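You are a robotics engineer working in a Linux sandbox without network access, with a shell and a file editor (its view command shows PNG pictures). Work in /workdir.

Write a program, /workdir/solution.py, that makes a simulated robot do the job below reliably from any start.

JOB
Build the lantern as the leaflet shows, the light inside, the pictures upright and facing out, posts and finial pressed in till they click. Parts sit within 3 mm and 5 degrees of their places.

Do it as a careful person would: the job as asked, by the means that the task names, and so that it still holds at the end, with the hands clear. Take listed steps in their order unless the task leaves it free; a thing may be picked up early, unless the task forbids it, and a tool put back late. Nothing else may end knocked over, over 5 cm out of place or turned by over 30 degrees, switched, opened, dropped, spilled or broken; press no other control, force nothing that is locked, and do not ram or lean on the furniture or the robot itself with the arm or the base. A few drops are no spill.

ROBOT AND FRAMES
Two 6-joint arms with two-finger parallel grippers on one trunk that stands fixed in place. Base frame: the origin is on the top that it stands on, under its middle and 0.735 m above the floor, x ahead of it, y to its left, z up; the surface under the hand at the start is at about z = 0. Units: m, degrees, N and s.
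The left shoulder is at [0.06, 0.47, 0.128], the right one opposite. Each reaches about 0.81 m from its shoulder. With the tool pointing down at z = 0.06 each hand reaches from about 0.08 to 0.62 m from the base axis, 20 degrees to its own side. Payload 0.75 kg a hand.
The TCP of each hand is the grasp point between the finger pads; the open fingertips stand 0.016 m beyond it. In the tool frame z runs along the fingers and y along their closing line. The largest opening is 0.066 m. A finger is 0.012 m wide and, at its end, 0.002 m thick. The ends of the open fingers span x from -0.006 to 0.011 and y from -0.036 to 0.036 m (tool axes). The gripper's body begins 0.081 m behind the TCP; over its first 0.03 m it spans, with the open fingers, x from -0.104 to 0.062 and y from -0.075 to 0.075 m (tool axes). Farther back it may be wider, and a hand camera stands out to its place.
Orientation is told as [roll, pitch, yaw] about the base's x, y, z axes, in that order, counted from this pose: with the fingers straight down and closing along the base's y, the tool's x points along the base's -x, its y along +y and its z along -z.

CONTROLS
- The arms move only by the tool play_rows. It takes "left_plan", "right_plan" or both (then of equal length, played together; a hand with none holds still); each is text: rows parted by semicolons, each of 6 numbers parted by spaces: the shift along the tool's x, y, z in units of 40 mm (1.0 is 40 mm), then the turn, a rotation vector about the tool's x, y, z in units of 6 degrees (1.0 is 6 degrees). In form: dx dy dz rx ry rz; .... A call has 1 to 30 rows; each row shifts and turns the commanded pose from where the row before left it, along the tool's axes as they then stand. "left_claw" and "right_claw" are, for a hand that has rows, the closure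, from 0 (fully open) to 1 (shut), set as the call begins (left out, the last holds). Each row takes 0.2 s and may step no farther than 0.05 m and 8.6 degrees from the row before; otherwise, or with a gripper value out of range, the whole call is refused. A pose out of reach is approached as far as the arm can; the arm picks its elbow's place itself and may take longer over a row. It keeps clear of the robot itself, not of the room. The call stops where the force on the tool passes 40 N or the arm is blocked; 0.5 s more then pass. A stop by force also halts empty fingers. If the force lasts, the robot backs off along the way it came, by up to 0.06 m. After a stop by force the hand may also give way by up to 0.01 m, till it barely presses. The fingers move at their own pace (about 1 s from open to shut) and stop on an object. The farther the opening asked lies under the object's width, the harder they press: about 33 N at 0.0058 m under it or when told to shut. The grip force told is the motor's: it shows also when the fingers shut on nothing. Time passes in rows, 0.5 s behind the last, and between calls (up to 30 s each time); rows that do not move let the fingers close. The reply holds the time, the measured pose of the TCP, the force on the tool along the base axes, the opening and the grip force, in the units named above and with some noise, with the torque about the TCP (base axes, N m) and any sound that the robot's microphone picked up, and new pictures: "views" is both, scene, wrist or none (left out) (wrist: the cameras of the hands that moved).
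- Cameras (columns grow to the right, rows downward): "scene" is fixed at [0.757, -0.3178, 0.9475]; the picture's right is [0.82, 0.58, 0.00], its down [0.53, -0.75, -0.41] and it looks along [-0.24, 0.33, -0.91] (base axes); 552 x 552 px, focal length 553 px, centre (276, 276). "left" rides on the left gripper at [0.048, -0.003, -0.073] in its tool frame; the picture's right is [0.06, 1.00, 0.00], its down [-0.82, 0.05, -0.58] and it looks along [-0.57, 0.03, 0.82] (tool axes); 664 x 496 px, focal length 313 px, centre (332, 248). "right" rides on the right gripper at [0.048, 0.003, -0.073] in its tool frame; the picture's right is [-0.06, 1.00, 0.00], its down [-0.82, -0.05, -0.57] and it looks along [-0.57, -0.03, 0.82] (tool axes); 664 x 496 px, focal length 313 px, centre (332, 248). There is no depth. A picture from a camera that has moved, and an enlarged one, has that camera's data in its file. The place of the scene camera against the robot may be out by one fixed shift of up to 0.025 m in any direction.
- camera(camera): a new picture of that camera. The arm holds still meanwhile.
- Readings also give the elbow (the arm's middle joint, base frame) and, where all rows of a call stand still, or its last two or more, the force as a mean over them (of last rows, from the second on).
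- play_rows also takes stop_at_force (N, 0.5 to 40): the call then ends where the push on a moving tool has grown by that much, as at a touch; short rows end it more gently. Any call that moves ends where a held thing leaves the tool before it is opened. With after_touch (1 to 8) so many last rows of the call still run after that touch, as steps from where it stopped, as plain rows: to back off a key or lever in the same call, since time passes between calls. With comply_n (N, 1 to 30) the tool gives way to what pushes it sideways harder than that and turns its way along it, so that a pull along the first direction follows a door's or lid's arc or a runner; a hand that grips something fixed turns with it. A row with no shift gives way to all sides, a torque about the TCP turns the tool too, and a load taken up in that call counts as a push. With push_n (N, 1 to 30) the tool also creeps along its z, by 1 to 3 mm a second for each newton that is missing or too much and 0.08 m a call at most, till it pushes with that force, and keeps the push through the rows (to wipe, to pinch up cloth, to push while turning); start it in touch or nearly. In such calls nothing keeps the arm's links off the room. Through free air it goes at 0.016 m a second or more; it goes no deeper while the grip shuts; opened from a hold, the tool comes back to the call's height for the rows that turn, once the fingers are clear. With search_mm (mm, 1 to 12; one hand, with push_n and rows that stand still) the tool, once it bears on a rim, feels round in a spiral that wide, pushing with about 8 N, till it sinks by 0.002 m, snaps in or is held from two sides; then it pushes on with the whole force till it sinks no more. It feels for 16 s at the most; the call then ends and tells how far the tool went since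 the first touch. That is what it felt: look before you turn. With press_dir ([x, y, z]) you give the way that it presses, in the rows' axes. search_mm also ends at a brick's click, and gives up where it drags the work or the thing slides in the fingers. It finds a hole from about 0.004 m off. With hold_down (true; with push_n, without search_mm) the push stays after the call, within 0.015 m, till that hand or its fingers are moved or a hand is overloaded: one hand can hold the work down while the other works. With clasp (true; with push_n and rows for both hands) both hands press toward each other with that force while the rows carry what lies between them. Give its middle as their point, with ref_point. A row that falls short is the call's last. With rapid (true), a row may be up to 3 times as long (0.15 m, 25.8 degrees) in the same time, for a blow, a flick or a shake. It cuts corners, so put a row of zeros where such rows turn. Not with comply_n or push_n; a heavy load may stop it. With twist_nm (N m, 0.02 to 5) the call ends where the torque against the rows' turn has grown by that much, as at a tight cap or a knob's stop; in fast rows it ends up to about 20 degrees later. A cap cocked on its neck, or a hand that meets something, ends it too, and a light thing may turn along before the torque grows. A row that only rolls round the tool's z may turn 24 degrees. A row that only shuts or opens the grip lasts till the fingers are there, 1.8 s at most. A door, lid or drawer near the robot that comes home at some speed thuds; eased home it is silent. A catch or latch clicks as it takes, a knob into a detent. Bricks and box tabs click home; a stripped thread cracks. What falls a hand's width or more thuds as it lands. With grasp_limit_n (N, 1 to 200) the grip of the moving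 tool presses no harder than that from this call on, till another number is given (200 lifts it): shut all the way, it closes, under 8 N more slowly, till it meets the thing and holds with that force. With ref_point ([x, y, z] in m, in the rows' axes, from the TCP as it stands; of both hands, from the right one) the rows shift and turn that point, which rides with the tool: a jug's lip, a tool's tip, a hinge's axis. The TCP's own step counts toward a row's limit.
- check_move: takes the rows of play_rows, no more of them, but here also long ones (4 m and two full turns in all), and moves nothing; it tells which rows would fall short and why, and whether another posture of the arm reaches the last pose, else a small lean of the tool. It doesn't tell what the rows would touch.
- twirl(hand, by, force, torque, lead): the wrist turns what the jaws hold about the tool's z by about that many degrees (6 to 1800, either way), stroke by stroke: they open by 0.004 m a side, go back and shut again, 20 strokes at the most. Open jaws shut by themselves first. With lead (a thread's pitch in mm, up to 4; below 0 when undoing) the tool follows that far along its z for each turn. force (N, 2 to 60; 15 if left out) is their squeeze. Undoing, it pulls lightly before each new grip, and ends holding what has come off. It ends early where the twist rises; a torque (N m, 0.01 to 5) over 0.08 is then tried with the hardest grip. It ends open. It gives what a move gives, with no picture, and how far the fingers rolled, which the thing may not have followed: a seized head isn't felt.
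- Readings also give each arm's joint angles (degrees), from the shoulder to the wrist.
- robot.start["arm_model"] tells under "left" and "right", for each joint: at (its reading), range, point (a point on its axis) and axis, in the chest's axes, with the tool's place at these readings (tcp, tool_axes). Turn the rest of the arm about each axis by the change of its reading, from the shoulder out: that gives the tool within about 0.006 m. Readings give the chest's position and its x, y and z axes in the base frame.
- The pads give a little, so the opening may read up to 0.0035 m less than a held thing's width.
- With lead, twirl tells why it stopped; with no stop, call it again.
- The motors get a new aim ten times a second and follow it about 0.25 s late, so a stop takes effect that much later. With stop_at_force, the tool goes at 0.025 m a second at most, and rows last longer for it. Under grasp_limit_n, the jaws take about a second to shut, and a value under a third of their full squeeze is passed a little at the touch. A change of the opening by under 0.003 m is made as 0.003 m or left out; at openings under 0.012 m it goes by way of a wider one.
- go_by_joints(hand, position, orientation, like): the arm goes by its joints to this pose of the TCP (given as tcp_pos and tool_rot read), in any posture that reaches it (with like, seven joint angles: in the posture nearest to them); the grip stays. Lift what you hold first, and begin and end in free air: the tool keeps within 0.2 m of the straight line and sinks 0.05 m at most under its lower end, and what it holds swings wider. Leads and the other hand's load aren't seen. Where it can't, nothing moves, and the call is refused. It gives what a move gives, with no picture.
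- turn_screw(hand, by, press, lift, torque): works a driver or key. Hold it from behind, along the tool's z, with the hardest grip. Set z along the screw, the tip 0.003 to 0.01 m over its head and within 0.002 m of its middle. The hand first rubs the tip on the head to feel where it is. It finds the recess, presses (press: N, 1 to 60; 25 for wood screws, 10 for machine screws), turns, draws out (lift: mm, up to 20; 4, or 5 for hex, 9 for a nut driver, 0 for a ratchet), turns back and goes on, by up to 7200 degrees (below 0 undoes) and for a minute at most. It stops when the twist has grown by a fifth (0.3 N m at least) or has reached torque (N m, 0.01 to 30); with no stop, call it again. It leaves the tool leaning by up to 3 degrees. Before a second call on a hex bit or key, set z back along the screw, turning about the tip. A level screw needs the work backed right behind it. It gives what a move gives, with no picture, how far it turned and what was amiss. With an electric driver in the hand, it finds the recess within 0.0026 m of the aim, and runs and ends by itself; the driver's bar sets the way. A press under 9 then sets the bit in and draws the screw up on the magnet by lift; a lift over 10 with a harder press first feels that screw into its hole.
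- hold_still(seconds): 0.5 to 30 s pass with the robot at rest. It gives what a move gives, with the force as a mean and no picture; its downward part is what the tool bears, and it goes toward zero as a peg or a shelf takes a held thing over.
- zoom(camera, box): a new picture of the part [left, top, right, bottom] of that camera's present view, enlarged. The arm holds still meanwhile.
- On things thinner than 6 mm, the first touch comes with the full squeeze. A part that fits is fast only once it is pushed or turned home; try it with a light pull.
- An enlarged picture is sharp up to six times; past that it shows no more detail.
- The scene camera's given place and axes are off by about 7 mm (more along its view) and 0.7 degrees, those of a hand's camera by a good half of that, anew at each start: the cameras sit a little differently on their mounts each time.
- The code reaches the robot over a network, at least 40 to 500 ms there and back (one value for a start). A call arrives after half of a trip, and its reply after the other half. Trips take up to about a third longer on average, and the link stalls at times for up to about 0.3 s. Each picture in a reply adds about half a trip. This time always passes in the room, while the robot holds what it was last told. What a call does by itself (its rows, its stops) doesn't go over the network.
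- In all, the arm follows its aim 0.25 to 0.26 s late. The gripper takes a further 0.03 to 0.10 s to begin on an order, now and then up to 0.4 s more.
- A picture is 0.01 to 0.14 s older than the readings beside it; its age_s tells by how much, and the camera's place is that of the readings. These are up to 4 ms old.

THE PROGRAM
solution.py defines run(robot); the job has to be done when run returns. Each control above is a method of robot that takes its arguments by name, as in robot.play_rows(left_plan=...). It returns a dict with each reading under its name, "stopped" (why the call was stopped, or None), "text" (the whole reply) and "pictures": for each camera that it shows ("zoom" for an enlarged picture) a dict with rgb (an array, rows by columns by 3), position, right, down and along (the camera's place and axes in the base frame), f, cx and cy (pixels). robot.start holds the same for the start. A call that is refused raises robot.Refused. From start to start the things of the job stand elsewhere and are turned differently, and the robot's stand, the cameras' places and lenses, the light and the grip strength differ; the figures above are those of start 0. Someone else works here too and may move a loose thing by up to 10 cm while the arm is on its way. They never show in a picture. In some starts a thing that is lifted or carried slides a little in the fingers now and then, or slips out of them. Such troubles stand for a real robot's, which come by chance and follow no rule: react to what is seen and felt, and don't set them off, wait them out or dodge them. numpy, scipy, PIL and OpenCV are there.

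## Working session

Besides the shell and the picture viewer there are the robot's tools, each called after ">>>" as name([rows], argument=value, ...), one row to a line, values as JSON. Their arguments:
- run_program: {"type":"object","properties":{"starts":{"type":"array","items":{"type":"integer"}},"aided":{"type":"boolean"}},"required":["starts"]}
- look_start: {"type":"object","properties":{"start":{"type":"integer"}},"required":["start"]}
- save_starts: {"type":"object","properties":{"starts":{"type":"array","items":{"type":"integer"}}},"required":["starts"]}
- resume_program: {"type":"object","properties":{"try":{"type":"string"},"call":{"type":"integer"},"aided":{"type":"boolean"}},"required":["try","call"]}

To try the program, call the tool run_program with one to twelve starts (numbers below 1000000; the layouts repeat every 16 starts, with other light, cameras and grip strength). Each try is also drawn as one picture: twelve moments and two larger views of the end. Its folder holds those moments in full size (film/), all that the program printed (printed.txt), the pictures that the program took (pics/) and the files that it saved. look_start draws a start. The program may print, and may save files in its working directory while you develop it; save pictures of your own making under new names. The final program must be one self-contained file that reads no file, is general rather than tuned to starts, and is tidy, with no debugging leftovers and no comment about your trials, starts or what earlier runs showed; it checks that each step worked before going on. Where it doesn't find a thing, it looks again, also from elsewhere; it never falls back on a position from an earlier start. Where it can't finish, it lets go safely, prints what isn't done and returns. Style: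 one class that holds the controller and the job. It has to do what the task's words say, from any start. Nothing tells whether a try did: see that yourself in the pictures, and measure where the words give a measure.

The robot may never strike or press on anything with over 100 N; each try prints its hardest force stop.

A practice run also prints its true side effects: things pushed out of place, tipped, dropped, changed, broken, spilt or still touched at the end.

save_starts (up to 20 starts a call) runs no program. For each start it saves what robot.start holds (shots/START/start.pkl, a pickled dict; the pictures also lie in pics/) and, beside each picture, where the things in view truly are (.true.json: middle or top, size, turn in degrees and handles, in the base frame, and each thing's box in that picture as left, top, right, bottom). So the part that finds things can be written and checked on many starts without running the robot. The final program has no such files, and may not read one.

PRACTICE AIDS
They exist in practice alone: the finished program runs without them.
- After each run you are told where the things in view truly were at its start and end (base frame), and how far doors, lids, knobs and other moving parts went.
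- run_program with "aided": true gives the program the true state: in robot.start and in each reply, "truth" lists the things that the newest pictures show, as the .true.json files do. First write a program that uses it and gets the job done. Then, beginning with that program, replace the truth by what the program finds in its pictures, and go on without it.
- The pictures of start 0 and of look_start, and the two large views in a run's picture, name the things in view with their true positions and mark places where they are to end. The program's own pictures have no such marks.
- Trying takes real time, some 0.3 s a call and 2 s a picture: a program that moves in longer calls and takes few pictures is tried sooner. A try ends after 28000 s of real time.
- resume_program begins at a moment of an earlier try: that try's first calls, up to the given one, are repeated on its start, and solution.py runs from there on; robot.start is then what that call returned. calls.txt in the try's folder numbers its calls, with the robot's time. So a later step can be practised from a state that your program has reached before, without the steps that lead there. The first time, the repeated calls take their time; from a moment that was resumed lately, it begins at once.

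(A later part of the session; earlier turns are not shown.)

```bash
cd /workdir && cat src/f_robot.py src/g_sight.py
```

```text
# ---------------------------------------------------------------- the controller and the job

def tool_reading(state, name):
    return pose(state[name + "_tcp_pos"], Rotation.from_euler("xyz", state[name + "_tool_rot"], degrees=True).as_matrix() @ DOWN)


def camera_reading(picture):
    return pose(picture["position"], Rotation.from_matrix(np.c_[picture["right"], picture["down"], picture["along"]]).as_matrix())


def camera_node(name, picture, parent, mm, deg):
    at = camera_reading(picture) if parent is None else inverse(parent.at) @ camera_reading(picture)
    axes = np.kron(np.eye(2), at[:3, :3])
    return node(name, at, parent=parent, cov=axes @ spread(mm, deg) @ axes.T, wide=view_of(picture, None))


def new_arm(start, name):
    tool = node(name, tool_reading(start, name))
    tool.cov = None
    shoulder = apply(pose(start["chest position"], np.transpose(start["chest axes"])), start["arm_model"][name]["point"][1])
    fingers = [node("finger", np.eye(4), finger_mesh(side, backs), tool, tracked=backs[0] < 30, masks=True, side=side)
               for side in (1, -1) for backs in ((25, 0), (97, 65, 42, 28, 25))]
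    return SimpleNamespace(
        name=name, tool=tool, shoulder=shoulder, fingers=fingers,
        palm=node("palm", np.eye(4), PALM, tool, tracked=False, masks=True),
        lens=node("lens", np.eye(4), LENS, tool, tracked=False, masks=True),
        forearm=node("forearm", np.eye(4), FOREARM, tracked=False, masks=True),
        camera=camera_node(name, start["pictures"][name], tool, (3, 3, 6), 0.4),
        q=joints_for(shoulder, tool.at), aim=None, side=np.zeros(6), edge=np.zeros(6),
        mileage=0.0, rests=[], sights=[], errors=None, held=None)


class LanternBuilder:
    """Moves the arms, keeps a model of the table up to date from the pictures, and builds the lantern."""

    def __init__(self, robot):
        self.robot = robot
        self.state = dict(robot.start)
        self.dice = np.random.default_rng(0)
        self.arms = [new_arm(robot.start, name) for name in HANDS]
        self.scene = camera_node("scene", robot.start["pictures"]["scene"], None, (8, 8, 14), 0.9)
        self.things = []
        self.clicks = 0
        self.sense()

    # ------------------------------------------------------------ readings

    def call(self, control, **arguments):
        try:
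            reply = getattr(self.robot, control)(**arguments)
        except self.robot.Refused as refusal:
            raise RuntimeError(f"{control} was refused: {refusal}") from None
        self.clicks += "snap" in str(reply.get("heard"))
        self.state.update(reply)
        self.sense()
        return reply

    def sense(self):
        for arm in self.arms:
            arm.read, arm.gap = tool_reading(self.state, arm.name), self.state[arm.name + "_finger_gap"]
            arm.force = np.array(self.state[arm.name + "_contact_force"])
            q = joints_for(arm.shoulder, arm.read)
            arm.mileage, arm.q = arm.mileage + span(arm.q, q), q
            error, arm.tool.cov = self.error_at(arm, q)
            arm.tool.at = nudged(arm.read, error)
            for finger in arm.fingers:
                finger.at = pose(Y * finger.side * arm.gap / 2)
            points = chain(arm.shoulder, q)[1]
            arm.forearm.at = pose(points[2], about_z(q[0]) @ about_y(q[1] + q[2]))

    def error_at(self, arm, q):
        return reading_error(arm.errors, posture(arm.shoulder, q, arm.mileage + span(arm.q, q)))

    def joints_to_read(self, arm, tool):
        """The joint angles that the arm will read when its tool truly has this pose."""
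        q = joints_for(arm.shoulder, tool)
        for _ in range(3):
            q = joints_for(arm.shoulder, nudged(tool, -self.error_at(arm, q)[0]), q)
        return q

    def other(self, arm):
        return self.arms[arm is self.arms[0]]

    # ------------------------------------------------------------ moving the joints

    def jump(self, arm, q):
        """Gives the arm an absolute aim, from which rows can then be counted."""
        tool = chain(arm.shoulder, q)[0]
        angles = Rotation.from_matrix(tool[:3, :3] @ DOWN).as_euler("xyz", degrees=True)
        self.call("go_by_joints", hand=arm.name, position=tool[:3, 3].tolist(), orientation=angles.tolist())
        arm.aim, arm.side = q, np.zeros(6)

    def play(self, arm, aims, **options):
        """Plays joint aims as rows, split where they would be too long; tells why they were stopped, if they were."""
        rows = [arm.aim]
        for aim in aims:
            last = rows[-1]
            step = step_between(chain(arm.shoulder, last)[0], chain(arm.shoulder, aim)[0])
            count = 1 + int(max(np.linalg.norm(step[:3]) / 0.046, np.linalg.norm(step[3:]) / (8 * DEG)))
            rows += [last + (aim - last) * (k + 1) / count for k in range(count)]
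        for first in range(0, len(rows) - 1, 30):
            part = rows[first:first + 31]
            options[arm.name + "_plan"] = row_text([chain(arm.shoulder, q)[0] for q in part])
            reply = self.call("play_rows", **options)
            arm.aim = part[-1]
            if reply["stopped"]:
                self.jump(arm, self.idle_aim(arm))
                return reply["stopped"]
        return None

    def drive(self, arm, path, free=True, **options):
        """Leads the read joint angles along a path, allowing for each joint's sag and friction.

        Where the hand ends in free air, the leads that the joints needed are noted for next time.
        """
        here, side, run, sides = arm.q, arm.side, np.zeros(6), []
        for q in path:
            moving = np.abs(q - here) > np.where(np.sign(q - here) == side, 0.02, 0.07) * DEG
            heading = np.where(moving, np.sign(q - here), side)
            run = np.where(heading == side, run, 0) + moving * np.abs(q - here)
            here, side = np.where(moving, q, here), heading
            sides.append(side)
        lead = leads(arm.shoulder, arm.rests, [arm.q, *path], [arm.side, *sides])
        gone = np.cumsum(np.abs(np.diff([arm.q, *path], axis=0)), axis=0)
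        unturned = np.cumprod(np.array(sides) * arm.side > 0, axis=0)
        aims = path + lead[1:] + (arm.edge - lead[0]) * unturned * np.exp(-gone / (2 * DEG))
        aims[:, 2] = np.maximum(aims[:, 2], CRANK + 5 * DEG)
        stopped = self.play(arm, aims, **options)
        if stopped:
            raise RuntimeError(f"the {arm.name} arm was {stopped}")
        arm.side, arm.edge = side, arm.aim - (arm.q if free else path[-1])
        if free:
            arm.rests = (arm.rests + [(arm.q, side * (run > 0.3 * DEG), arm.edge)])[-120:]

    @staticmethod
    def idle_aim(arm):
        return arm.q + leads(arm.shoulder, arm.rests, [arm.q], [np.zeros(6)])[0]

    def rest(self, arm):
        """Takes the lead off the joints, so that they do not creep on."""
        self.play(arm, [self.idle_aim(arm)])
        arm.side = np.zeros(6)

    @staticmethod
    def opening(arm, gap):
        return {arm.name + "_claw": float(np.clip(1 - gap / WIDEST, 0, 1))}

    def claw(self, arm, gap):
        self.play(arm, [arm.aim], **self.opening(arm, gap))

    def line(self, arm, start, end, step):
        """Joint angles along a straight way between two true tool poses."""
        way = step_between(start, end)
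        shares = eased(max(np.linalg.norm(way[:3]), 0.15 * np.linalg.norm(way[3:])) / step)
        return np.array([self.joints_to_read(arm, nudged(start, way * share)) for share in shares])

    def glide(self, arm, tool, step=0.012, free=True):
        """Moves the tool straight to a true pose."""
        self.drive(arm, self.line(arm, arm.tool.at, tool, step), free)

    def land(self, arm, tool, onward=()):
        """Comes down to a true pose with every joint sliding, which ends the same way each time.

        From there the tool goes on through the onward poses, where it may touch something.
        """
        goal = self.joints_to_read(arm, tool)
        run = goal - self.joints_to_read(arm, shifted(tool, Z * 0.014))
        run = np.where(run < -0.05 * DEG, -1, 1) * np.maximum(np.abs(run), RUN_UP)
        path = [(arm.q + goal - run) / 2, goal - run, goal - run, *(goal - np.outer(1 - eased(4), run))]
        self.drive(arm, np.array(path + [self.joints_to_read(arm, at) for at in onward]), free=not onward)

    def press(self, arm, forces):
        """Pushes straight down at the fingertips with one force after the other, till something clicks."""
        rates, clicks = jacobian(arm.shoulder, arm.q), self.clicks
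        torques = -(rates[:3] + np.cross(rates[3:].T, arm.read[:3, :3] @ PINCH).T)[2]
        start = arm.q + leads(arm.shoulder, arm.rests, [arm.q], [np.clip(torques / 0.1, -1, 1)])[0]
        for force in forces:
            aim = start + force * torques / STIFFNESS
            if self.play(arm, [(arm.aim + aim) / 2, aim, aim]) or self.clicks > clicks:
                break
        self.play(arm, [(arm.aim + self.idle_aim(arm)) / 2, self.idle_aim(arm)])
        arm.side = np.zeros(6)

    # ------------------------------------------------------------ keeping clear

    def balls_of(self, arm, gap=None, held=True):
        balls = hand_balls(arm.gap if gap is None else gap)
        balls[:, 3] += 0.02 * np.maximum(-balls[:, 2], 0)
        return np.vstack([balls, placed(arm.held.at, part_balls(arm.held))]) if arm.held and held else balls

    def filled(self, arm, tool=None):
        """The balls that the arm fills at a true tool pose, or where it is."""
        return arm_balls(arm.shoulder, joints_for(arm.shoulder, arm.tool.at if tool is None else tool), self.balls_of(arm))

    def space(self, arm, without=(), gap=None, held=True, others=None):
        """What the arm has to keep clear of; `others` are balls, the other arm's if not given."""
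        tools = [a.tool for a in self.arms]
        things = [t for t in self.things if not any(t is w for w in without) and not any(t.parent is tool for tool in tools)]
        return SimpleNamespace(arm=arm, boxes=boxes_of(things), balls=self.balls_of(arm, gap, held),
                               others=self.filled(self.other(arm)) if others is None else others)

    @staticmethod
    def room(space, q):
        balls = arm_balls(space.arm.shoulder, q, space.balls)
        room = gaps(balls, space.boxes).min()
        return min(room, gap_between(balls, space.others) - 0.008) if len(space.others) else room

    def cost(self, space, tool, least=1.5 * MM, ample=10 * MM):
        """How awkward and tight a true tool pose is; infinite where it cannot be taken."""
        wrist = tool[:3, 3] - HAND * tool[:3, 2]
        if wrist[2] < 0.05 or np.linalg.norm(wrist - space.arm.shoulder) > UPPER + FORE - 0.003:
            return np.inf
        q = joints_for(space.arm.shoulder, tool)
        if not in_range(q):
            return np.inf
        room = self.room(space, q)
        read = joints_for(space.arm.shoulder, nudged(tool, -self.error_at(space.arm, q)[0])) if room > least else q
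        if room <= least or not in_range(read):
            return np.inf
        return strain(read) + 2 * (max(ample - room, 0) / (ample - least)) ** 2

    def route(self, space, start, goal, margin=0.025):
        """A way through joint space, found in a lazily checked road map."""
        def room_at(q):
            hand = placed(chain(space.arm.shoulder, q)[0], space.balls)
            return min(self.room(space, q), (hand[:, 2] - hand[:, 3]).min() - HEADROOM)

        ends = [(q, room_at(q) - 2 * MM) for q in (start, goal)]

        def clear(q):
            return room_at(q) >= min([margin] + [room + 0.2 * span(q, end) for end, room in ends])

        def passable(a, b):
            shares = np.linspace(0, 1, 3 + int(span(a, b) / 0.01))[1:-1]
            return all(clear(a + (b - a) * s) for s in self.dice.permutation(shares))

        if passable(start, goal):
            return [start, goal]
        stops = [start, goal]
        for scatter in (0.05, 0.08, 0.12, 0.2):
            for share in np.clip(self.dice.uniform(-0.3, 1.3, 70), 0, 1):
                q = start + (goal - start) * share + scatter * (self.dice.normal(size=6) * 0.7 - (0, 1, 0, 0, 0, 0)) / LEVER
                if in_range(q) and clear(q):
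                    stops.append(q)
            lengths, checked = cdist(stops * LEVER, stops * LEVER) + 0.06, set()
            for _ in range(250):
                far, before = dijkstra(lengths, indices=1, return_predecessors=True)
                if np.isinf(far[0]):
                    break
                way = [0]
                while way[-1] != 1:
                    way.append(before[way[-1]])
                for a, b in zip(way, way[1:]):
                    if (a, b) not in checked and not passable(stops[a], stops[b]):
                        lengths[a, b] = lengths[b, a] = np.inf
                        break
                    checked.add((a, b))
                else:
                    return [stops[k] for k in way]
        return None

    def travel(self, arm, tool, **options):
        """Takes the tool to a true pose by a clear way."""
        way = self.route(self.space(arm), joints_for(arm.shoulder, arm.tool.at), joints_for(arm.shoulder, tool))
        if way is None:
            raise RuntimeError(f"the {arm.name} arm has no clear way")
        path = []
        for a, b in zip(way, way[1:]):
            path += [a + (b - a) * s for s in eased(max(span(a, b) / 0.03, np.linalg.norm(b - a) / (7 * DEG)))]
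        self.drive(arm, np.array([self.joints_to_read(arm, chain(arm.shoulder, q)[0]) for q in path]), **options)

    @staticmethod
    def parking(arm):
        return pose(arm.shoulder + (0.3, 0, 0.13), DOWN)

    def park(self, arm):
        self.travel(arm, self.parking(arm))

    def make_way(self, arm, tools):
        """Sends the other arm off if it is near any of these tool poses."""
        other = self.other(arm)
        if min(gap_between(self.filled(arm, tool), self.filled(other)) for tool in tools) < 0.05:
            self.park(other)

    # ------------------------------------------------------------ looking

    def snap(self, camera, focus=None, radius=0.06):
        """A new view from a camera, enlarged round the focus if there is one."""
        if focus is not None:
            local, size = apply(inverse(world(camera)), focus), np.array(camera.wide.size)
            half = size * np.clip(radius * camera.wide.f / max(local[2], NEAR) / size.min(), 1 / 12, 1 / 2)
            middle = np.clip(pixels(camera.wide, local), half, size - half)
            box = np.round(np.r_[middle - half, middle + half]).astype(int).tolist()
            return view_of(self.call("zoom", camera=camera.name, box=box)["pictures"]["zoom"], camera)
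        return view_of(self.call("camera", camera=camera.name)["pictures"][camera.name], camera)

    def bodies(self):
        return self.things + [part for arm in self.arms for part in (*arm.fingers, arm.palm, arm.lens, arm.forearm)]

    def family(self, part):
        """A part with all that stands on it."""
        return [other for other in self.things if rides_on(other, part)]

    def measure(self, views, parts=()):
        """Fits the hands, the cameras, the loose base and some parts to the views, and learns the arms' errors."""
        bodies = self.bodies()
        frames = [arm.tool for arm in self.arms] + [self.scene, self.base, *parts]
        self.scene.cov = self.scene.cov + spread(0.1, 0.02)
        self.base.cov = self.base.cov + spread((0.3, 0.3, 0.01), (0.01, 0.01, 0.3))
        priors = [(frame, frame.at, frame.cov + spread(0.02, 0.01)) for frame in frames]
        for arm in self.arms:
            own = [view for view in views if view.camera is arm.camera]
            if own and np.trace(arm.tool.cov[:3, :3]) > (1.2 * MM) ** 2:
                lock_on(own, bodies, arm.tool, [t for t in self.things if t is not arm.held])
        if np.trace(self.base.cov[:3, :3]) > (1.5 * MM) ** 2:
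            lock_on(views, bodies, self.base, self.family(self.base))
        for part in parts:
            lock_on(views, bodies, part, [part], 0.7)
        result = fit(views, bodies, priors)
        for k, frame in enumerate(frames):
            frame.cov = result.cov[6 * k:6 * k + 6, 6 * k:6 * k + 6]
        for arm, (_, _, before) in zip(self.arms, priors):
            if any(view.camera is arm.camera for view in views) and np.trace(arm.tool.cov) < 0.8 * np.trace(before):
                sight = posture(arm.shoulder, arm.q, arm.mileage), step_between(arm.read, arm.tool.at), arm.tool.cov + spread(0.05, 0.02)
                arm.sights = (arm.sights + [sight])[-70:]
                arm.errors = error_model(arm.sights)
        return result

    def calibrate_camera(self, arm):
        """Finds how the hand's camera sits on its mount from the outline of the fingers."""
        camera, prior = arm.camera, (arm.camera, arm.camera.at, arm.camera.cov)
        views = [view_of(self.robot.start["pictures"][arm.name], camera), self.snap(camera)]
        coarse(views, arm.fingers, camera, camera.cov)
        result = fit(views, arm.fingers, [prior], (12, 6, 4))
        return support(result, arm.fingers)[0] > 0.6

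    def blobs(self, view, tone, height, area):
        """Where patches of a colour lie that the model does not explain, those nearest the area first."""
        green, gold, wood = hues(view.rgb)
        light = view.rgb.mean(axis=2)
        mask = {GREEN: green, GOLD: gold * (light > 35)}[tone] > 0.5
        bodies = self.bodies()
        drawn, leaflet = render(view, bodies), next((k for k, b in enumerate(bodies) if b.name == "leaflet"), -2)
        explained = np.isin(drawn.tone[drawn.face], (tone, HOLE)) | (drawn.body[drawn.face] == leaflet)
        mask &= ~ndimage.binary_dilation(explained, iterations=2)
        labels, count = ndimage.label(ndimage.binary_dilation(mask, iterations=2))
        camera, found = world(view.camera), []
        for k, box in enumerate(ndimage.find_objects(labels)):
            rows, columns = np.nonzero((labels[box] == k + 1) & mask[box])
            ray = camera[:3, :3] @ np.r_[((columns.mean() + box[1].start, rows.mean() + box[0].start) - view.centre) / view.f, 1]
            depth = (height - camera[2, 3]) / min(ray[2], -1e-3)
            place, size = camera[:3, 3] + depth * ray, len(rows) * (depth / view.f) ** 2
            if 0.27 < place[0] < 0.74 and abs(place[1]) < 0.6 and area / 8 < size < area * 6:
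                found.append((abs(np.log(size / area)), place))
        return [place for _, place in sorted(found, key=lambda blob: blob[0])]

    def set_kit(self):
        """Makes the model of the board and what stands on it; the leaflet's stand is a slope behind it."""
        self.board = board = thing("board", np.eye(4))
        self.base = thing("base", pose(Z * 18 * MM), board)
        self.base.cov = spread((0.5, 0.5, 0.02), (0.02, 0.02, 0.5))
        self.posts = [thing("post", pose(np.r_[at, 11] * MM), board) for at in POST_HOLDERS]
        self.panels = [thing("panel", pose(np.r_[at, 0] * MM, about_y(2.8 * DEG)), board) for at in PANEL_RACKS]
        self.kit = [board, self.base, *self.posts, *self.panels]
        self.kit += [thing("holder", pose(np.r_[at, 0] * MM), board) for at in POST_HOLDERS + [FINIAL_HOLDER]]
        self.kit += [thing("rack", pose(np.r_[at, 0] * MM), board) for at in PANEL_RACKS]
        self.leaflet = thing("leaflet", pose((-0.195, 0, -BOARD_TOP), about_y(-27.5 * DEG)), board)

    def find_kit(self):
        """Finds the board by the green base on it, and ties the world frame to it."""
        self.set_kit()
        board, kit = self.board, self.kit
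        bodies, scene = self.bodies() + kit, (self.scene, self.scene.at, self.scene.cov)
        view, flat, tries = self.snap(self.scene, (0.38, -0.04, 0), 0.45), spread((15, 15, 0.01), (0.01, 0.01, 6)), []
        for place in self.blobs(view, GREEN, 0.025, 0.011)[:5]:
            board.at = pose((*place[:2], BOARD_TOP))
            coarse([view], bodies, board, spread((12, 12, 8), (0.7, 0.7, 5)))
            result = fit([view], bodies, [(board, board.at, spread(10, 2))])
            tries.append((support(result, kit)[0], board.at))
        if not tries or max(share for share, _ in tries) < 0.4:
            return False
        seen = max(tries, key=lambda t: t[0])[1]
        board.at = pose((*seen[:2, 3], BOARD_TOP), about_z(np.arctan2(seen[1, 0], seen[0, 0])))
        self.scene.at = board.at @ inverse(seen) @ self.scene.at
        result = fit([view], bodies, [scene, (board, board.at, flat)])
        self.scene.cov = result.cov[:6, :6]
        fit([view], bodies, [scene])
        self.leaflet.cov = spread((15, 20, 1), (0.2, 0.5, 3))
        self.things = kit + [self.leaflet]
        if lock_on([view], self.bodies(), self.leaflet, [self.leaflet], 0.7) < 0.4:
            self.leaflet.boxes = self.leaflet.boxes + (0.015, 0, 0, 0.015, 0.03, 0, 0)
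        self.leaflet.tracked = False
        return True

    def find_hands(self):
        """Lets each hand look at the base from high up, and moves the world frame to where the arms have it."""
        for arm in self.arms:
            side = np.sign(arm.shoulder[1])
            rot = about_z(side * 90 * DEG) @ about_y(40 * DEG) @ about_z(np.pi) @ DOWN
            self.travel(arm, pose(self.board.at[:3, 3] + (-0.03, side * 0.17, 0.2), rot))
            self.measure([self.snap(arm.camera)])
        shift = np.mean([step_between(arm.tool.at, arm.read) for arm in self.arms], axis=0) * (1, 1, 0, 0, 0, 0)
        for frame in (self.board, self.scene):
            frame.at = nudged(frame.at, shift)
        for arm in self.arms:
            arm.sights = [(at, error + shift, noise) for at, error, noise in arm.sights]
            arm.errors = error_model(arm.sights) if arm.sights else None
        self.sense()

    def on_board(self, place):
        return bool((np.abs(apply(inverse(self.board.at), place)[:2]) < (0.15, 0.3)).all())

    def recognise(self, part, place, views):
        """Tries the ways a part can rest at about this place, and keeps the one that the views bear out best."""
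        bodies, tries = self.bodies() + [part], []
        floor = BOARD_TOP * self.on_board(place)
        for tilt, height, yaws in part.rests:
            for yaw in yaws:
                rot = about_z(yaw * DEG) @ about_y(tilt * DEG)
                part.at = pose((*place[:2], floor + height * MM), rot) @ pose(-part.middle)
                prior = part, part.at, spread((5, 5, 4), (10, 10, 14))
                coarse(views, bodies, part, prior[2])
                share, length = support(fit(views, bodies, [prior]), [part])
                tries.append((share * min(length / 20, 1), part.at))
        share, part.at = max(tries, key=lambda t: t[0])
        part.cov = doubt(part, 5, 8)
        return share

    def find(self, part, views):
        """Looks for a loose part in the views, and enters it in the model if it is there."""
        self.things, part.parent, part.lost = [t for t in self.things if t is not part], None, True
        for view in views:
            for place in self.blobs(view, part.tone, *part.patch)[:4]:
                if self.recognise(part, place, [self.snap(view.camera, place, part.radius + 0.03)]) > 0.55:
                    self.things.append(part)
                    self.hang(part, self.board)
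                    part.lost = False
                    return True
        return False

    def scene_views(self):
        middle = self.board.at[:3, 3]
        return [self.snap(self.scene, middle + (0.02, side * 0.2, 0), 0.27) for side in (-1, 1)]

    def search_views(self):
        """Ever more views of the table: as it is, with the arms out of the way, then from the hands."""
        yield from self.scene_views()
        for arm in self.arms:
            self.park(arm)
        yield from self.scene_views()
        for out, ahead in itertools.product((0.26, 0.08), (0.1, -0.1)):
            for arm in self.arms:
                self.watch(arm, apply(self.board.at, (ahead, np.sign(arm.shoulder[1]) * out, 0)))
                yield self.snap(arm.camera)

    def review(self):
        """Checks that the loose things still lie where the model has them, and looks for those that do not."""
        for part in (self.base, self.roof, self.puck, self.finial):
            if not (part.seated or part.lost or self.holder(part)):
                view, expected = self.snap(self.scene, apply(world(part), part.middle), part.radius + 0.03), part.at
                share, length = support(fit([view], self.bodies(), [(part, expected, spread(1, 1))]), self.family(part))
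                part.at, part.lost = expected, length > 15 and share < 0.45
                log('review', part.name, '%.2f/%d' % (share, length))
        for part in (self.roof, self.puck, self.finial, *self.posts):
            if part.lost:
                self.find(part, self.search_views())

    # ------------------------------------------------------------ watching with a free hand

    def lookouts(self, arm, focus):
        """Tool poses from which the hand's camera has the focus clear of its fingers."""
        mount = arm.camera.at
        sight = mount[:3, :3] @ unit((0, -0.33, 1))
        pitch = np.arctan2(sight[0], sight[2])
        for bearing, rise, distance, roll in itertools.product(range(0, 360, 15), (25, 35, 48, 62), (0.2, 0.27, 0.35), (0, 90, 180, 270)):
            rot = about_z(bearing * DEG) @ about_y((90 + rise) * DEG) @ about_z(roll * DEG)
            eye = focus - distance * rot[:, 2]
            rot = rot @ about_y(-pitch)
            yield pose(eye - rot @ mount[:3, 3], rot)

    def watch(self, arm, focus, busy=(), across=None, margin=0.035):
        """Puts the hand where its camera sees the focus past all things and past the other arm at its busy poses.

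        `across` is a line of sight that the new one should differ from.
        """
        other = self.other(arm)
        crowd = np.vstack([self.filled(other, tool) for tool in [other.tool.at, *busy]])
        blinds = np.vstack([self.filled(other, tool) for tool in busy or [other.tool.at]])
        space, now, tries = self.space(arm, others=crowd), joints_for(arm.shoulder, arm.tool.at), []
        across = unit(focus - self.scene.at[:3, 3]) if across is None else across
        for tool in [arm.tool.at, *self.lookouts(arm, focus)]:
            q, eye = joints_for(arm.shoulder, tool), tool @ arm.camera.at
            line, (u, v) = focus - eye[:3, 3], pixels(arm.camera.wide, apply(inverse(eye), focus)) / arm.camera.wide.size
            if in_range(q, 3 * DEG) and abs(u - 0.5) < 0.3 and 0.08 < v < 0.36 and line @ eye[:3, 2] > 0.1:
                tries.append((0.3 * strain(q) + 0.8 * span(now, q) + 0.4 * (tool is not arm.tool.at) + 2 * np.linalg.norm(line)
                              + 3 * (unit(line) @ across) ** 2, tool, q, line))
        rated = []
        for cost, tool, q, line in sorted(tries, key=lambda t: t[0]):
            if len(rated) > 5 and cost > min(r[0] for r in rated):
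                break
            if self.room(space, q) > margin:
                ray = np.c_[focus - np.outer(np.linspace(0.03, 0.2, 18), unit(line)), np.zeros(18)]
                free = min(gaps(ray, space.boxes).min(), gap_between(ray, blinds) + 0.005)
                rated.append((cost + 3 * np.clip(1 - free / 0.012, 0, 1.5), tool))
        tool = min(rated, key=lambda r: r[0])[1] if rated else self.parking(arm)
        if tool is not arm.tool.at:
            self.travel(arm, tool)
            self.rest(arm)
            self.measure([self.snap(arm.camera)])
```

```bash
cd /workdir && cat src/h_hand.py src/j_job.py
```

```text
    # ------------------------------------------------------------ choosing how to hold a part

    def leaving(self, space, tool):
        """The cost and the shift by which the open hand comes and goes: along the fingers, or else straight up."""
        for extra, shift in ((0, -tool[:3, 2] * BACK), (1, Z * BACK)):
            cost = extra + 0.2 * sum(self.cost(space, shifted(tool, shift * share)) for share in (0.5, 1))
            if cost < np.inf:
                return cost, shift
        return np.inf, -tool[:3, 2] * BACK

    def visit_cost(self, space, tool, rise):
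        """The cost of a tool pose with its ways in and out, empty and laden."""
        total = self.cost(space, tool)
        if total < np.inf:
            total += 0.7 * self.cost(space, shifted(tool, Z * rise))
        return total + self.leaving(space, tool)[0] if total < np.inf else total

    def space_round(self, arm, part, opening):
        """The room for a hand that opens or shuts round a part, the other arm aside."""
        space = self.space(arm, [part], part.width + opening, held=False, others=[])
        space.balls = np.vstack([space.balls, *(finger[:15] for finger in finger_pair(part.width))])
        return space

    def grips(self, part):
        """The grips of both hands in which nothing but the fingertips comes near the part."""
        boxes, balls = boxes_of([node(part.name, np.eye(4), boxes=part.boxes)]), hand_balls(part.width + OPENING)
        return [(arm, dislike, grip) for dislike, grip in GRIPS[part.name] for arm in self.arms
                if gaps(placed(grip, balls), boxes, table=False).min() > 0.5 * MM]

    def holds(self, part, at, opening, grips=None, rise=LIFT):
        """The ways to hold a part at a pose, best first; `grips` are (arm, cost so far, tool pose on the part)."""
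        spaces = {arm.name: self.space_round(arm, part, opening) for arm in self.arms}
        alike = [at @ pose(rot=about_z(2 * np.pi * k / part.turns)) for k in range(part.turns)]
        found = []
        for arm, so_far, grip in sorted(self.grips(part) if grips is None else grips, key=lambda g: g[1]):
            if any(so_far > hold.cost + 4 for hold in found):
                break
            cost, turned = min(((self.visit_cost(spaces[arm.name], p @ grip, rise), p) for p in alike),
                               key=lambda pair: pair[0])
            if cost < np.inf:
                found.append(SimpleNamespace(cost=cost + so_far, arm=arm, grip=grip, at=turned, then=None))
        return sorted(found, key=lambda hold: hold.cost)

    def endings(self, part, seat, grips=None):
        """The ways to hold a part that bring it into a seat of the base."""
        short = SLIDE if part.name == "panel" else 0
        return self.holds(part, shifted(world(self.base) @ seat, Z * short), RELEASE, grips, part.entry + HOVER - short)

    def beginnings(self, part, onward=None):
        """The ways to hold a part where it is now, or those of them that are among the onward ones."""
        holder = self.holder(part)
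        if holder:
            return [SimpleNamespace(cost=0, arm=holder, grip=inverse(part.at), at=world(part), then=None)]
        return self.holds(part, world(part), OPENING, onward and [(h.arm, h.cost, h.grip) for h in onward])

    def holder(self, part):
        return next((arm for arm in self.arms if arm.held is part), None)

    def stages(self, part):
        """Poses on free patches of the board, in which the part could be laid down to be gripped anew."""
        boxes, (tilt, height, _) = self.space(self.arms[0], without=[part, self.board]).boxes, part.rests[0]
        spots = apply(self.board.at, [(x, y, (height + 2) * MM) for x in np.arange(-0.11, 0.12, 0.03) for y in np.arange(-0.26, 0.27, 0.03)])
        room = gaps(np.c_[spots, np.zeros(len(spots))], boxes, table=False)
        rating = np.minimum(room - part.radius, 0.035) * 10 - np.min([np.linalg.norm(spots - arm.shoulder, axis=1) for arm in self.arms], axis=0)
        chosen = []
        for spot in spots[np.argsort(-rating)][room[np.argsort(-rating)] > part.radius + 0.012]:
            if all(np.linalg.norm(spot - other) > 0.08 for other in chosen):
                chosen.append(spot)
        return [pose(spot, about_z(yaw * DEG) @ about_y(tilt * DEG)) @ pose(-part.middle)
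                for spot in chosen[:8] for yaw in range(0, 360 if tilt else 1, 30)]

    def by_stage(self, part, firsts, stages):
        """Holds that lay the part down at one of the stages, (pose, cost from there on); `then` is that pose."""
        ways = []
        for stage, onward in stages:
            for laid in self.holds(part, stage, RELEASE, [(h.arm, h.cost, h.grip) for h in firsts[:6]])[:1]:
                first = next(h for h in firsts if h.grip is laid.grip and h.arm is laid.arm)
                ways.append(SimpleNamespace(**{**vars(first), "cost": laid.cost + onward + DETOUR, "then": laid.at}))
        return ways

    def rated(self, part, stages, endings):
        """The best few stages, each with the cost of bringing the part on from there."""
        grips = [(h.arm, h.cost, h.grip) for h in endings[:10]]
        rated = [(stage, hold.cost) for stage in stages for hold in self.holds(part, stage, OPENING, grips)[:1]]
        return sorted(rated, key=lambda pair: pair[1])[:24]

    def by_hand(self, part, firsts, onward):
        """Holds from which the other hand can take the part over in an onward hold; `then` is that hold."""
        balls, ways = hand_balls(part.width + OPENING), []
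        taken = [(hold, placed(hold.grip, balls)) for hold in onward]
        for first in firsts:
            giver, best = placed(first.grip, balls), None
            for hold, taker in taken:
                if best and best[0] <= hold.cost:
                    break
                if hold.arm is not first.arm and first.grip[:3, 2] @ hold.grip[:3, 2] < 0.6:
                    apart = gap_between(giver, taker)
                    cost = hold.cost + 2 * np.clip(1 - (apart - 0.014) / 0.012, 0, 1) ** 2
                    if apart > 0.014 and not (best and best[0] <= cost):
                        best = cost, hold
            if best:
                ways.append(SimpleNamespace(**{**vars(first), "cost": first.cost + best[0] + DETOUR, "then": best[1]}))
        return sorted(ways, key=lambda hold: hold.cost)

    def plan(self, part, seat):
        """The first hold of the best way to bring a part into a seat, or None."""
        endings, holder = self.endings(part, seat), self.holder(part)
        if holder:
            ways = self.endings(part, seat, [(holder, 0, inverse(part.at))])
        else:
            ways = self.beginnings(part, endings) if endings else []
        if not ways or ways[0].cost > (PLAIN + 2 * DETOUR if holder else PLAIN):
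            firsts = self.beginnings(part)
            if part.name == "panel":
                anyhow = [SimpleNamespace(cost=dislike, arm=arm, grip=grip) for arm, dislike, grip in self.grips(part)[::3]]
                ways += self.by_hand(part, firsts, endings) + self.by_hand(part, firsts, self.by_hand(part, anyhow, endings))
            elif firsts:
                ways += self.by_stage(part, firsts, self.rated(part, self.stages(part), endings))
        return min(ways, key=lambda hold: hold.cost, default=None)

    def meeting(self, giver, taker, grip):
        """A pose in the air at which one hand can take a part, in this grip, from the other."""
        part, tries = giver.held, []
        grips = (giver, inverse(part.at)), (taker, grip)
        places = self.dice.uniform((0.36, -0.1, 0.18), (0.52, 0.1, 0.32), (6000, 3))
        for place, rot in zip(places, Rotation.random(len(places), random_state=0).as_matrix()):
            at = pose(place, rot) @ pose(-part.middle)
            qs = [joints_for(arm.shoulder, at @ on_part) for arm, on_part in grips]
            if all(in_range(q, 6 * DEG) for q in qs):
                rising = sum((1 + (at @ on_part)[2, 2]) ** 2 for _, on_part in grips)
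                tries.append((sum(strain(q) + 0.5 * span(arm.q, q) for q, (arm, _) in zip(qs, grips)) + rising, at))
        for _, at in sorted(tries, key=lambda t: t[0])[:200]:
            poses = [(arm, at @ on_part @ pose(-Z * back)) for arm, on_part in grips for back in (0, BACK)]
            links = [self.filled(arm, tool)[-10:] for arm, tool in poses[::2]]
            if gap_between(*links) > 0.03 and all(self.cost(self.space(arm, others=[]), tool, 0.03, 0.04) < 3 for arm, tool in poses):
                return at
        raise RuntimeError("the hands cannot meet")

    # ------------------------------------------------------------ taking and letting go

    def hang(self, part, parent):
        part.at, part.parent = inverse(world(parent)) @ world(part), parent

    def sees(self, part, views, mm, deg):
        """Measures a part that may be off by about this much, and tells whether it is there."""
        expected, part.cov = part.at, doubt(part, mm, deg)
        share, length = support(self.measure(views, [part]), [part])
        if share < 0.55 or length < 10:
            part.at = expected
            return False
        return True

    def close_ups(self, part, cameras, point=None):
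        """Views of a part: whole ones from a hand that is at it, enlarged ones from farther off."""
        focus, views = apply(world(part), part.middle if point is None else point), []
        for camera in cameras:
            near = np.linalg.norm(world(camera)[:3, 3] - focus) < 0.16
            views.append(self.snap(camera) if near else self.snap(camera, focus, part.radius + 0.04))
        return views

    def all_cameras(self):
        return [arm.camera for arm in self.arms] + [self.scene]

    def reach_for(self, arm, part, grip):
        """Brings the open fingers round a part, by sight."""
        tool, giver = world(part) @ grip, self.holder(part)
        away = self.leaving(self.space_round(arm, part, OPENING), tool)[1]
        if not giver:
            self.make_way(arm, [tool, shifted(tool, away), shifted(tool, Z * LIFT)])
        self.travel(arm, shifted(tool, away), **self.opening(arm, part.width + OPENING))
        for share, cameras, mm, deg in ((0.35, self.all_cameras() if giver else [arm.camera, self.scene], 2, 3), (0, [arm.camera], 0.7, 1)):
            seen = self.sees(part, self.close_ups(part, cameras), mm, deg)
            if not seen or (not giver and np.linalg.norm((world(part) @ grip - tool)[:3, 3]) > 0.008):
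                part.lost = not seen
                raise RuntimeError(f"the {part.name} is not where it was")
            self.glide(arm, shifted(world(part) @ grip, away * share))
        for _ in range(2):
            if np.linalg.norm((world(part) @ grip - arm.tool.at)[:3, 3]) > 1.3 * MM:
                self.glide(arm, world(part) @ grip)

    def close_on(self, arm, part, grip):
        """Shuts the fingers, and hangs the part on the hand if they have stopped at its width."""
        self.rest(arm)
        self.claw(arm, 0)
        if not self.gripped(arm, part):
            self.claw(arm, part.width + OPENING)
            raise RuntimeError(f"the fingers missed the {part.name}")
        self.hang(part, arm.tool)
        part.at = shifted(part.at, -Y * apply(part.at @ grip, PINCH)[1])
        arm.held = part

    @staticmethod
    def gripped(arm, part):
        return part.width - 5 * MM < arm.gap < part.width + 3 * MM

    def check_hold(self, arm, cameras, point=None):
        """Measures how a part lies in the hand; it may have slid, or slipped out."""
        part = arm.held
        views = self.close_ups(part, cameras, point)
        if not self.gripped(arm, part) or not any(self.sees(part, views, *slide) for slide in SLIDES):
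            self.hang(part, self.board)
            arm.held, part.lost = None, True
            raise RuntimeError(f"the {part.name} has left the hand")

    def take(self, arm, part, grip):
        self.reach_for(arm, part, grip)
        self.close_on(arm, part, grip)
        self.glide(arm, shifted(arm.tool.at, Z * LIFT), step=0.008)
        self.check_hold(arm, [arm.camera, self.scene])

    def let_go(self, arm, parent=None):
        part, arm.held = arm.held, None
        if parent:
            self.hang(part, parent)
        self.rest(arm)
        self.claw(arm, part.width + RELEASE)
        self.glide(arm, shifted(arm.tool.at, self.leaving(self.space_round(arm, part, RELEASE), arm.tool.at)[1]))

    def hand_over(self, giver, taker, grip):
        part = giver.held
        tool = self.meeting(giver, taker, grip) @ inverse(part.at)
        self.make_way(giver, [tool])
        self.travel(giver, tool)
        self.rest(giver)
        self.check_hold(giver, [giver.camera, self.scene])
        self.reach_for(taker, part, grip)
        self.close_on(taker, part, grip)
        self.let_go(giver)
        self.check_hold(taker, self.all_cameras())

    def lay_down(self, arm, at):
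        part = arm.held
        tool = at @ inverse(part.at)
        self.make_way(arm, [tool, tool @ pose(-Z * BACK), shifted(tool, Z * LIFT)])
        self.travel(arm, shifted(tool, Z * LIFT))
        for height, step in ((0.01, 0.012), (0, 0.004)):
            self.check_hold(arm, [arm.camera, self.scene])
            self.glide(arm, shifted(at, Z * height) @ inverse(part.at), step, free=height > 0)
        self.let_go(arm, self.board)

    def fetch(self, part, seat):
        """Gets the part into a hand that can bring it to the seat; returns that hand and the seat as turned for it."""
        for _ in range(6):
            hold, holder = self.plan(part, seat), self.holder(part)
            if hold is None:
                raise RuntimeError(f"no grip brings the {part.name} to its place")
            if not holder:
                self.take(hold.arm, part, inverse(world(part)) @ hold.at @ hold.grip)
            elif hold.then is None:
                return holder, pose(seat[:3, 3], world(self.base)[:3, :3].T @ hold.at[:3, :3])
            elif part.name == "panel":
                self.hand_over(holder, hold.then.arm, hold.then.grip)
            else:
                self.lay_down(holder, hold.then)
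        raise RuntimeError(f"the {part.name} does not lie well in the hand")

    # ------------------------------------------------------------ setting a part in its seat

    def tool_for(self, arm, at):
        """The tool pose that has the held part at a pose on the base."""
        return world(self.base) @ at @ inverse(arm.held.at)

    def off_seat(self, part, seat):
        """How far a part is from a pose on the base: shift and turn, in that pose's axes."""
        return step_between(np.eye(4), inverse(world(self.base) @ seat) @ world(part))

    def carry(self, arm, seat):
        """Carries the held part over its seat, with the other hand watching."""
        part = arm.held
        over, entering = (self.tool_for(arm, shifted(seat, Z * height)) for height in (part.entry + HOVER, part.entry))
        focus = apply(world(self.base), seat[:3, 3] + Z * part.entry)
        self.watch(self.other(arm), focus, [over, entering, entering @ pose(-Z * BACK)])
        self.travel(arm, over)
        self.check_hold(arm, self.all_cameras(), np.zeros(3))

    def enter(self, arm, poses):
        """Rehearses the descent to the first of these poses on the base, then makes it and goes on through the rest."""
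        part = arm.held
        for rehearsal in range(5):
            self.land(arm, self.tool_for(arm, poses[0]))
            self.check_hold(arm, self.all_cameras(), np.zeros(3))
            off = self.off_seat(part, poses[0])
            log('   MISS', p6(off))
            if np.linalg.norm(off * (1, 1, 0.3, 0.02, 0.02, 0.02)) < (0.5 + 0.4 * rehearsal) * MM:
                break
        self.base.cov = self.base.cov + spread((2, 2, 0), (0, 0, 2))
        self.land(arm, self.tool_for(arm, poses[0]), [self.tool_for(arm, at) for at in poses[1:]])

    def set_in(self, arm, seat):
        """Lowers the held part into its seat, and presses a post or the finial till it clicks."""
        part, clicks = arm.held, self.clicks
        self.enter(arm, [shifted(seat, Z * height) for height in np.arange(part.entry + 0.004, -0.002, -0.002)])
        self.press(arm, [2])
        self.check_hold(arm, self.all_cameras(), np.zeros(3))
        off = self.off_seat(part, seat)
        log('   IN', p6(off))
        if off[2] > part.entry / 2 or np.linalg.norm(off[:2]) > 3 * MM:
            self.glide(arm, shifted(arm.tool.at, Z * HOVER))
            raise RuntimeError(f"the {part.name} caught on the rim")
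        if part.name in CLICKING and self.clicks == clicks:
            self.press(arm, range(12, 37, 4))
        self.let_go(arm, self.base)

    def slide_in(self, arm, seat):
        """Sets one corner of a panel into a groove, leans on that post till the other is in, and lets it down."""
        part = arm.held
        side = np.sign(apply(inverse(part.at), -Z * HAND)[1])
        corner, poses = Y * side * PANEL_SIZE[1] / 2 * MM, []
        for depth, inward, slant in PANEL_ENTRY:
            at = pose(corner + Z * (part.entry - depth * MM) - Y * side * inward * MM, turn(-X * side * slant * DEG))
            poses.append(seat @ at @ pose(-corner))
        self.enter(arm, poses)
        self.check_hold(arm, self.all_cameras(), np.zeros(3))
        off = self.off_seat(part, seat)
        log('   IN', p6(off))
        if off[2] + abs(off[3]) * PANEL_SIZE[1] / 2 * MM > part.entry - 3 * MM or abs(off[0]) > 2 * MM:
            self.glide(arm, shifted(arm.tool.at, Z * (part.entry + HOVER - off[2])))
            raise RuntimeError("the panel caught on a post")
        for height in (0.055, SLIDE):
            self.glide(arm, self.tool_for(arm, shifted(seat, Z * height)), step=0.005, free=False)
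        self.let_go(arm, self.base)

    def inspect(self, part, seat):
        """Looks at a part that was let go in its seat, and tells how far it is from it."""
        self.base.cov = self.base.cov + spread((2, 2, 0), (0, 0, 2))
        part.at = seat
        seen = self.sees(part, self.close_ups(part, self.all_cameras()), (0.7, 0.7, 2), 1.5)
        off = self.off_seat(part, seat)
        log('   SEATED', seen, p6(off))
        part.lost = not seen
        if not seen or np.linalg.norm(off[:3] * (1, 1, 0.5)) > 2.5 * MM or np.linalg.norm(off[3:5]) > 4 * DEG:
            raise RuntimeError(f"the {part.name} does not sit in its place")
        return off

    def press_home(self, part, seat):
        """Grips a post or the finial anew where it stands, and presses it harder."""
        for hold in self.holds(part, world(part), OPENING)[:1]:
            grip = inverse(world(part)) @ hold.at @ hold.grip
            self.reach_for(hold.arm, part, grip)
            self.close_on(hold.arm, part, grip)
            self.press(hold.arm, (10, 20, 28, 34, 48))
            self.let_go(hold.arm, self.base)
        return self.inspect(part, seat)

    def install(self, part, seat):
        """Brings a part into a seat of the base, and checks that it sits there."""
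        arm, seat = self.fetch(part, seat)
        self.carry(arm, seat)
        clicks = self.clicks
        (self.slide_in if part.name == "panel" else self.set_in)(arm, seat)
        off = self.inspect(part, seat)
        for _ in range(3):
            if part.name in CLICKING and self.clicks == clicks:
                off = self.press_home(part, seat)
        if part.name in CLICKING and self.clicks == clicks and off[2] > 0.5 * MM:
            raise RuntimeError(f"the {part.name} has not clicked")
        part.at, part.seated = seat, True

    # ------------------------------------------------------------ the job

    def survey(self):
        for arm in self.arms:
            self.jump(arm, joints_for(arm.shoulder, shifted(arm.read, Z * 0.015)))
            self.drive(arm, arm.q + np.outer(eased(12), joints_for(arm.shoulder, self.parking(arm)) - arm.q))
            self.rest(arm)
            self.calibrate_camera(arm)
        if not self.find_kit():
            raise RuntimeError("the kit is not to be seen")
        views = self.scene_views()
        self.roof, self.puck, self.finial = (thing(name, np.eye(4)) for name in ("roof", "puck", "finial"))
        for part in (self.roof, self.puck, self.finial):
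            self.find(part, views)
        self.find_hands()
        self.review()

    def next_pair(self, parts, seats):
        """The seat that is hardest to fill, and the part that suits it best."""
        def cost(part, seat):
            hold = self.plan(part, seat)
            return 99 if hold is None else hold.cost
        costs = np.array([[cost(part, seat) for part in parts] for seat in seats])
        log('costs', costs.round(1).tolist())
        hardest = costs.min(axis=1).argmax()
        return parts[costs[hardest].argmin()], hardest

    def clear_ahead(self, part, seat):
        """Moves a part to a better place now if the lantern would later be in the way of taking it."""
        stages, kept = self.stages(part), [(other, other.parent, other.at) for other in self.things]
        for parts, seats in itertools.takewhile(lambda step: step[0][0] is not part, self.steps()):
            for earlier, its_seat in zip(parts, seats):
                earlier.parent, earlier.at = self.base, its_seat
        later = self.plan(part, seat)
        stages = [] if later and later.cost < 2 * PLAIN else self.rated(part, stages, self.endings(part, seat))
        for other, other.parent, other.at in kept:
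            pass
        hold = min(self.by_stage(part, self.beginnings(part), stages), key=lambda h: h.cost, default=None) if stages else None
        log('ahead', later and round(later.cost, 1), hold and round(hold.cost, 1))
        if hold and not (later and later.cost < hold.cost + 2):
            self.take(hold.arm, part, inverse(world(part)) @ hold.at @ hold.grip)
            for hold in sorted(self.by_stage(part, self.beginnings(part), stages), key=lambda h: h.cost)[:1]:
                self.lay_down(hold.arm, hold.then)

    def fill(self, parts, seats):
        """Installs parts of one kind, trying again after each setback."""
        parts, seats = list(parts), list(seats)
        while parts:
            part, number = self.next_pair(parts, seats) if len(parts) > 1 else (parts[0], 0)
            for _ in range(4):
                try:
                    self.review()
                    if part.lost:
                        raise RuntimeError(f"the {part.name} is not to be found")
                    self.install(part, seats[number])
                    break
                except RuntimeError as setback:
                    print(f"Setback: {setback}.")
            else:
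                raise RuntimeError(f"the {part.name} could not be put in")
            parts, _ = [p for p in parts if p is not part], seats.pop(number)

    def steps(self):
        return [([self.puck], [pose(-Z * 10 * MM)]),
                (self.posts, [pose(np.r_[corner, 0] * MM) for corner in CORNERS]),
                (self.panels, [pose(rot=about_z(k * np.pi / 2)) @ pose(X * PITCH * MM) for k in range(4)]),
                ([self.roof], [pose(Z * POST_BODY * MM)]),
                ([self.finial], [pose(Z * (POST_BODY + ROOF_TOP + 0.7) * MM)])]

    def build(self):
        self.survey()
        for parts, seats in self.steps():
            if parts[0].name in ("post", "roof") and not self.finial.lost:
                self.clear_ahead(self.finial, self.steps()[-1][1][0])
            self.fill(parts, seats)
        for arm in self.arms:
            self.park(arm)


def run(robot):
    LanternBuilder(robot).build()
```

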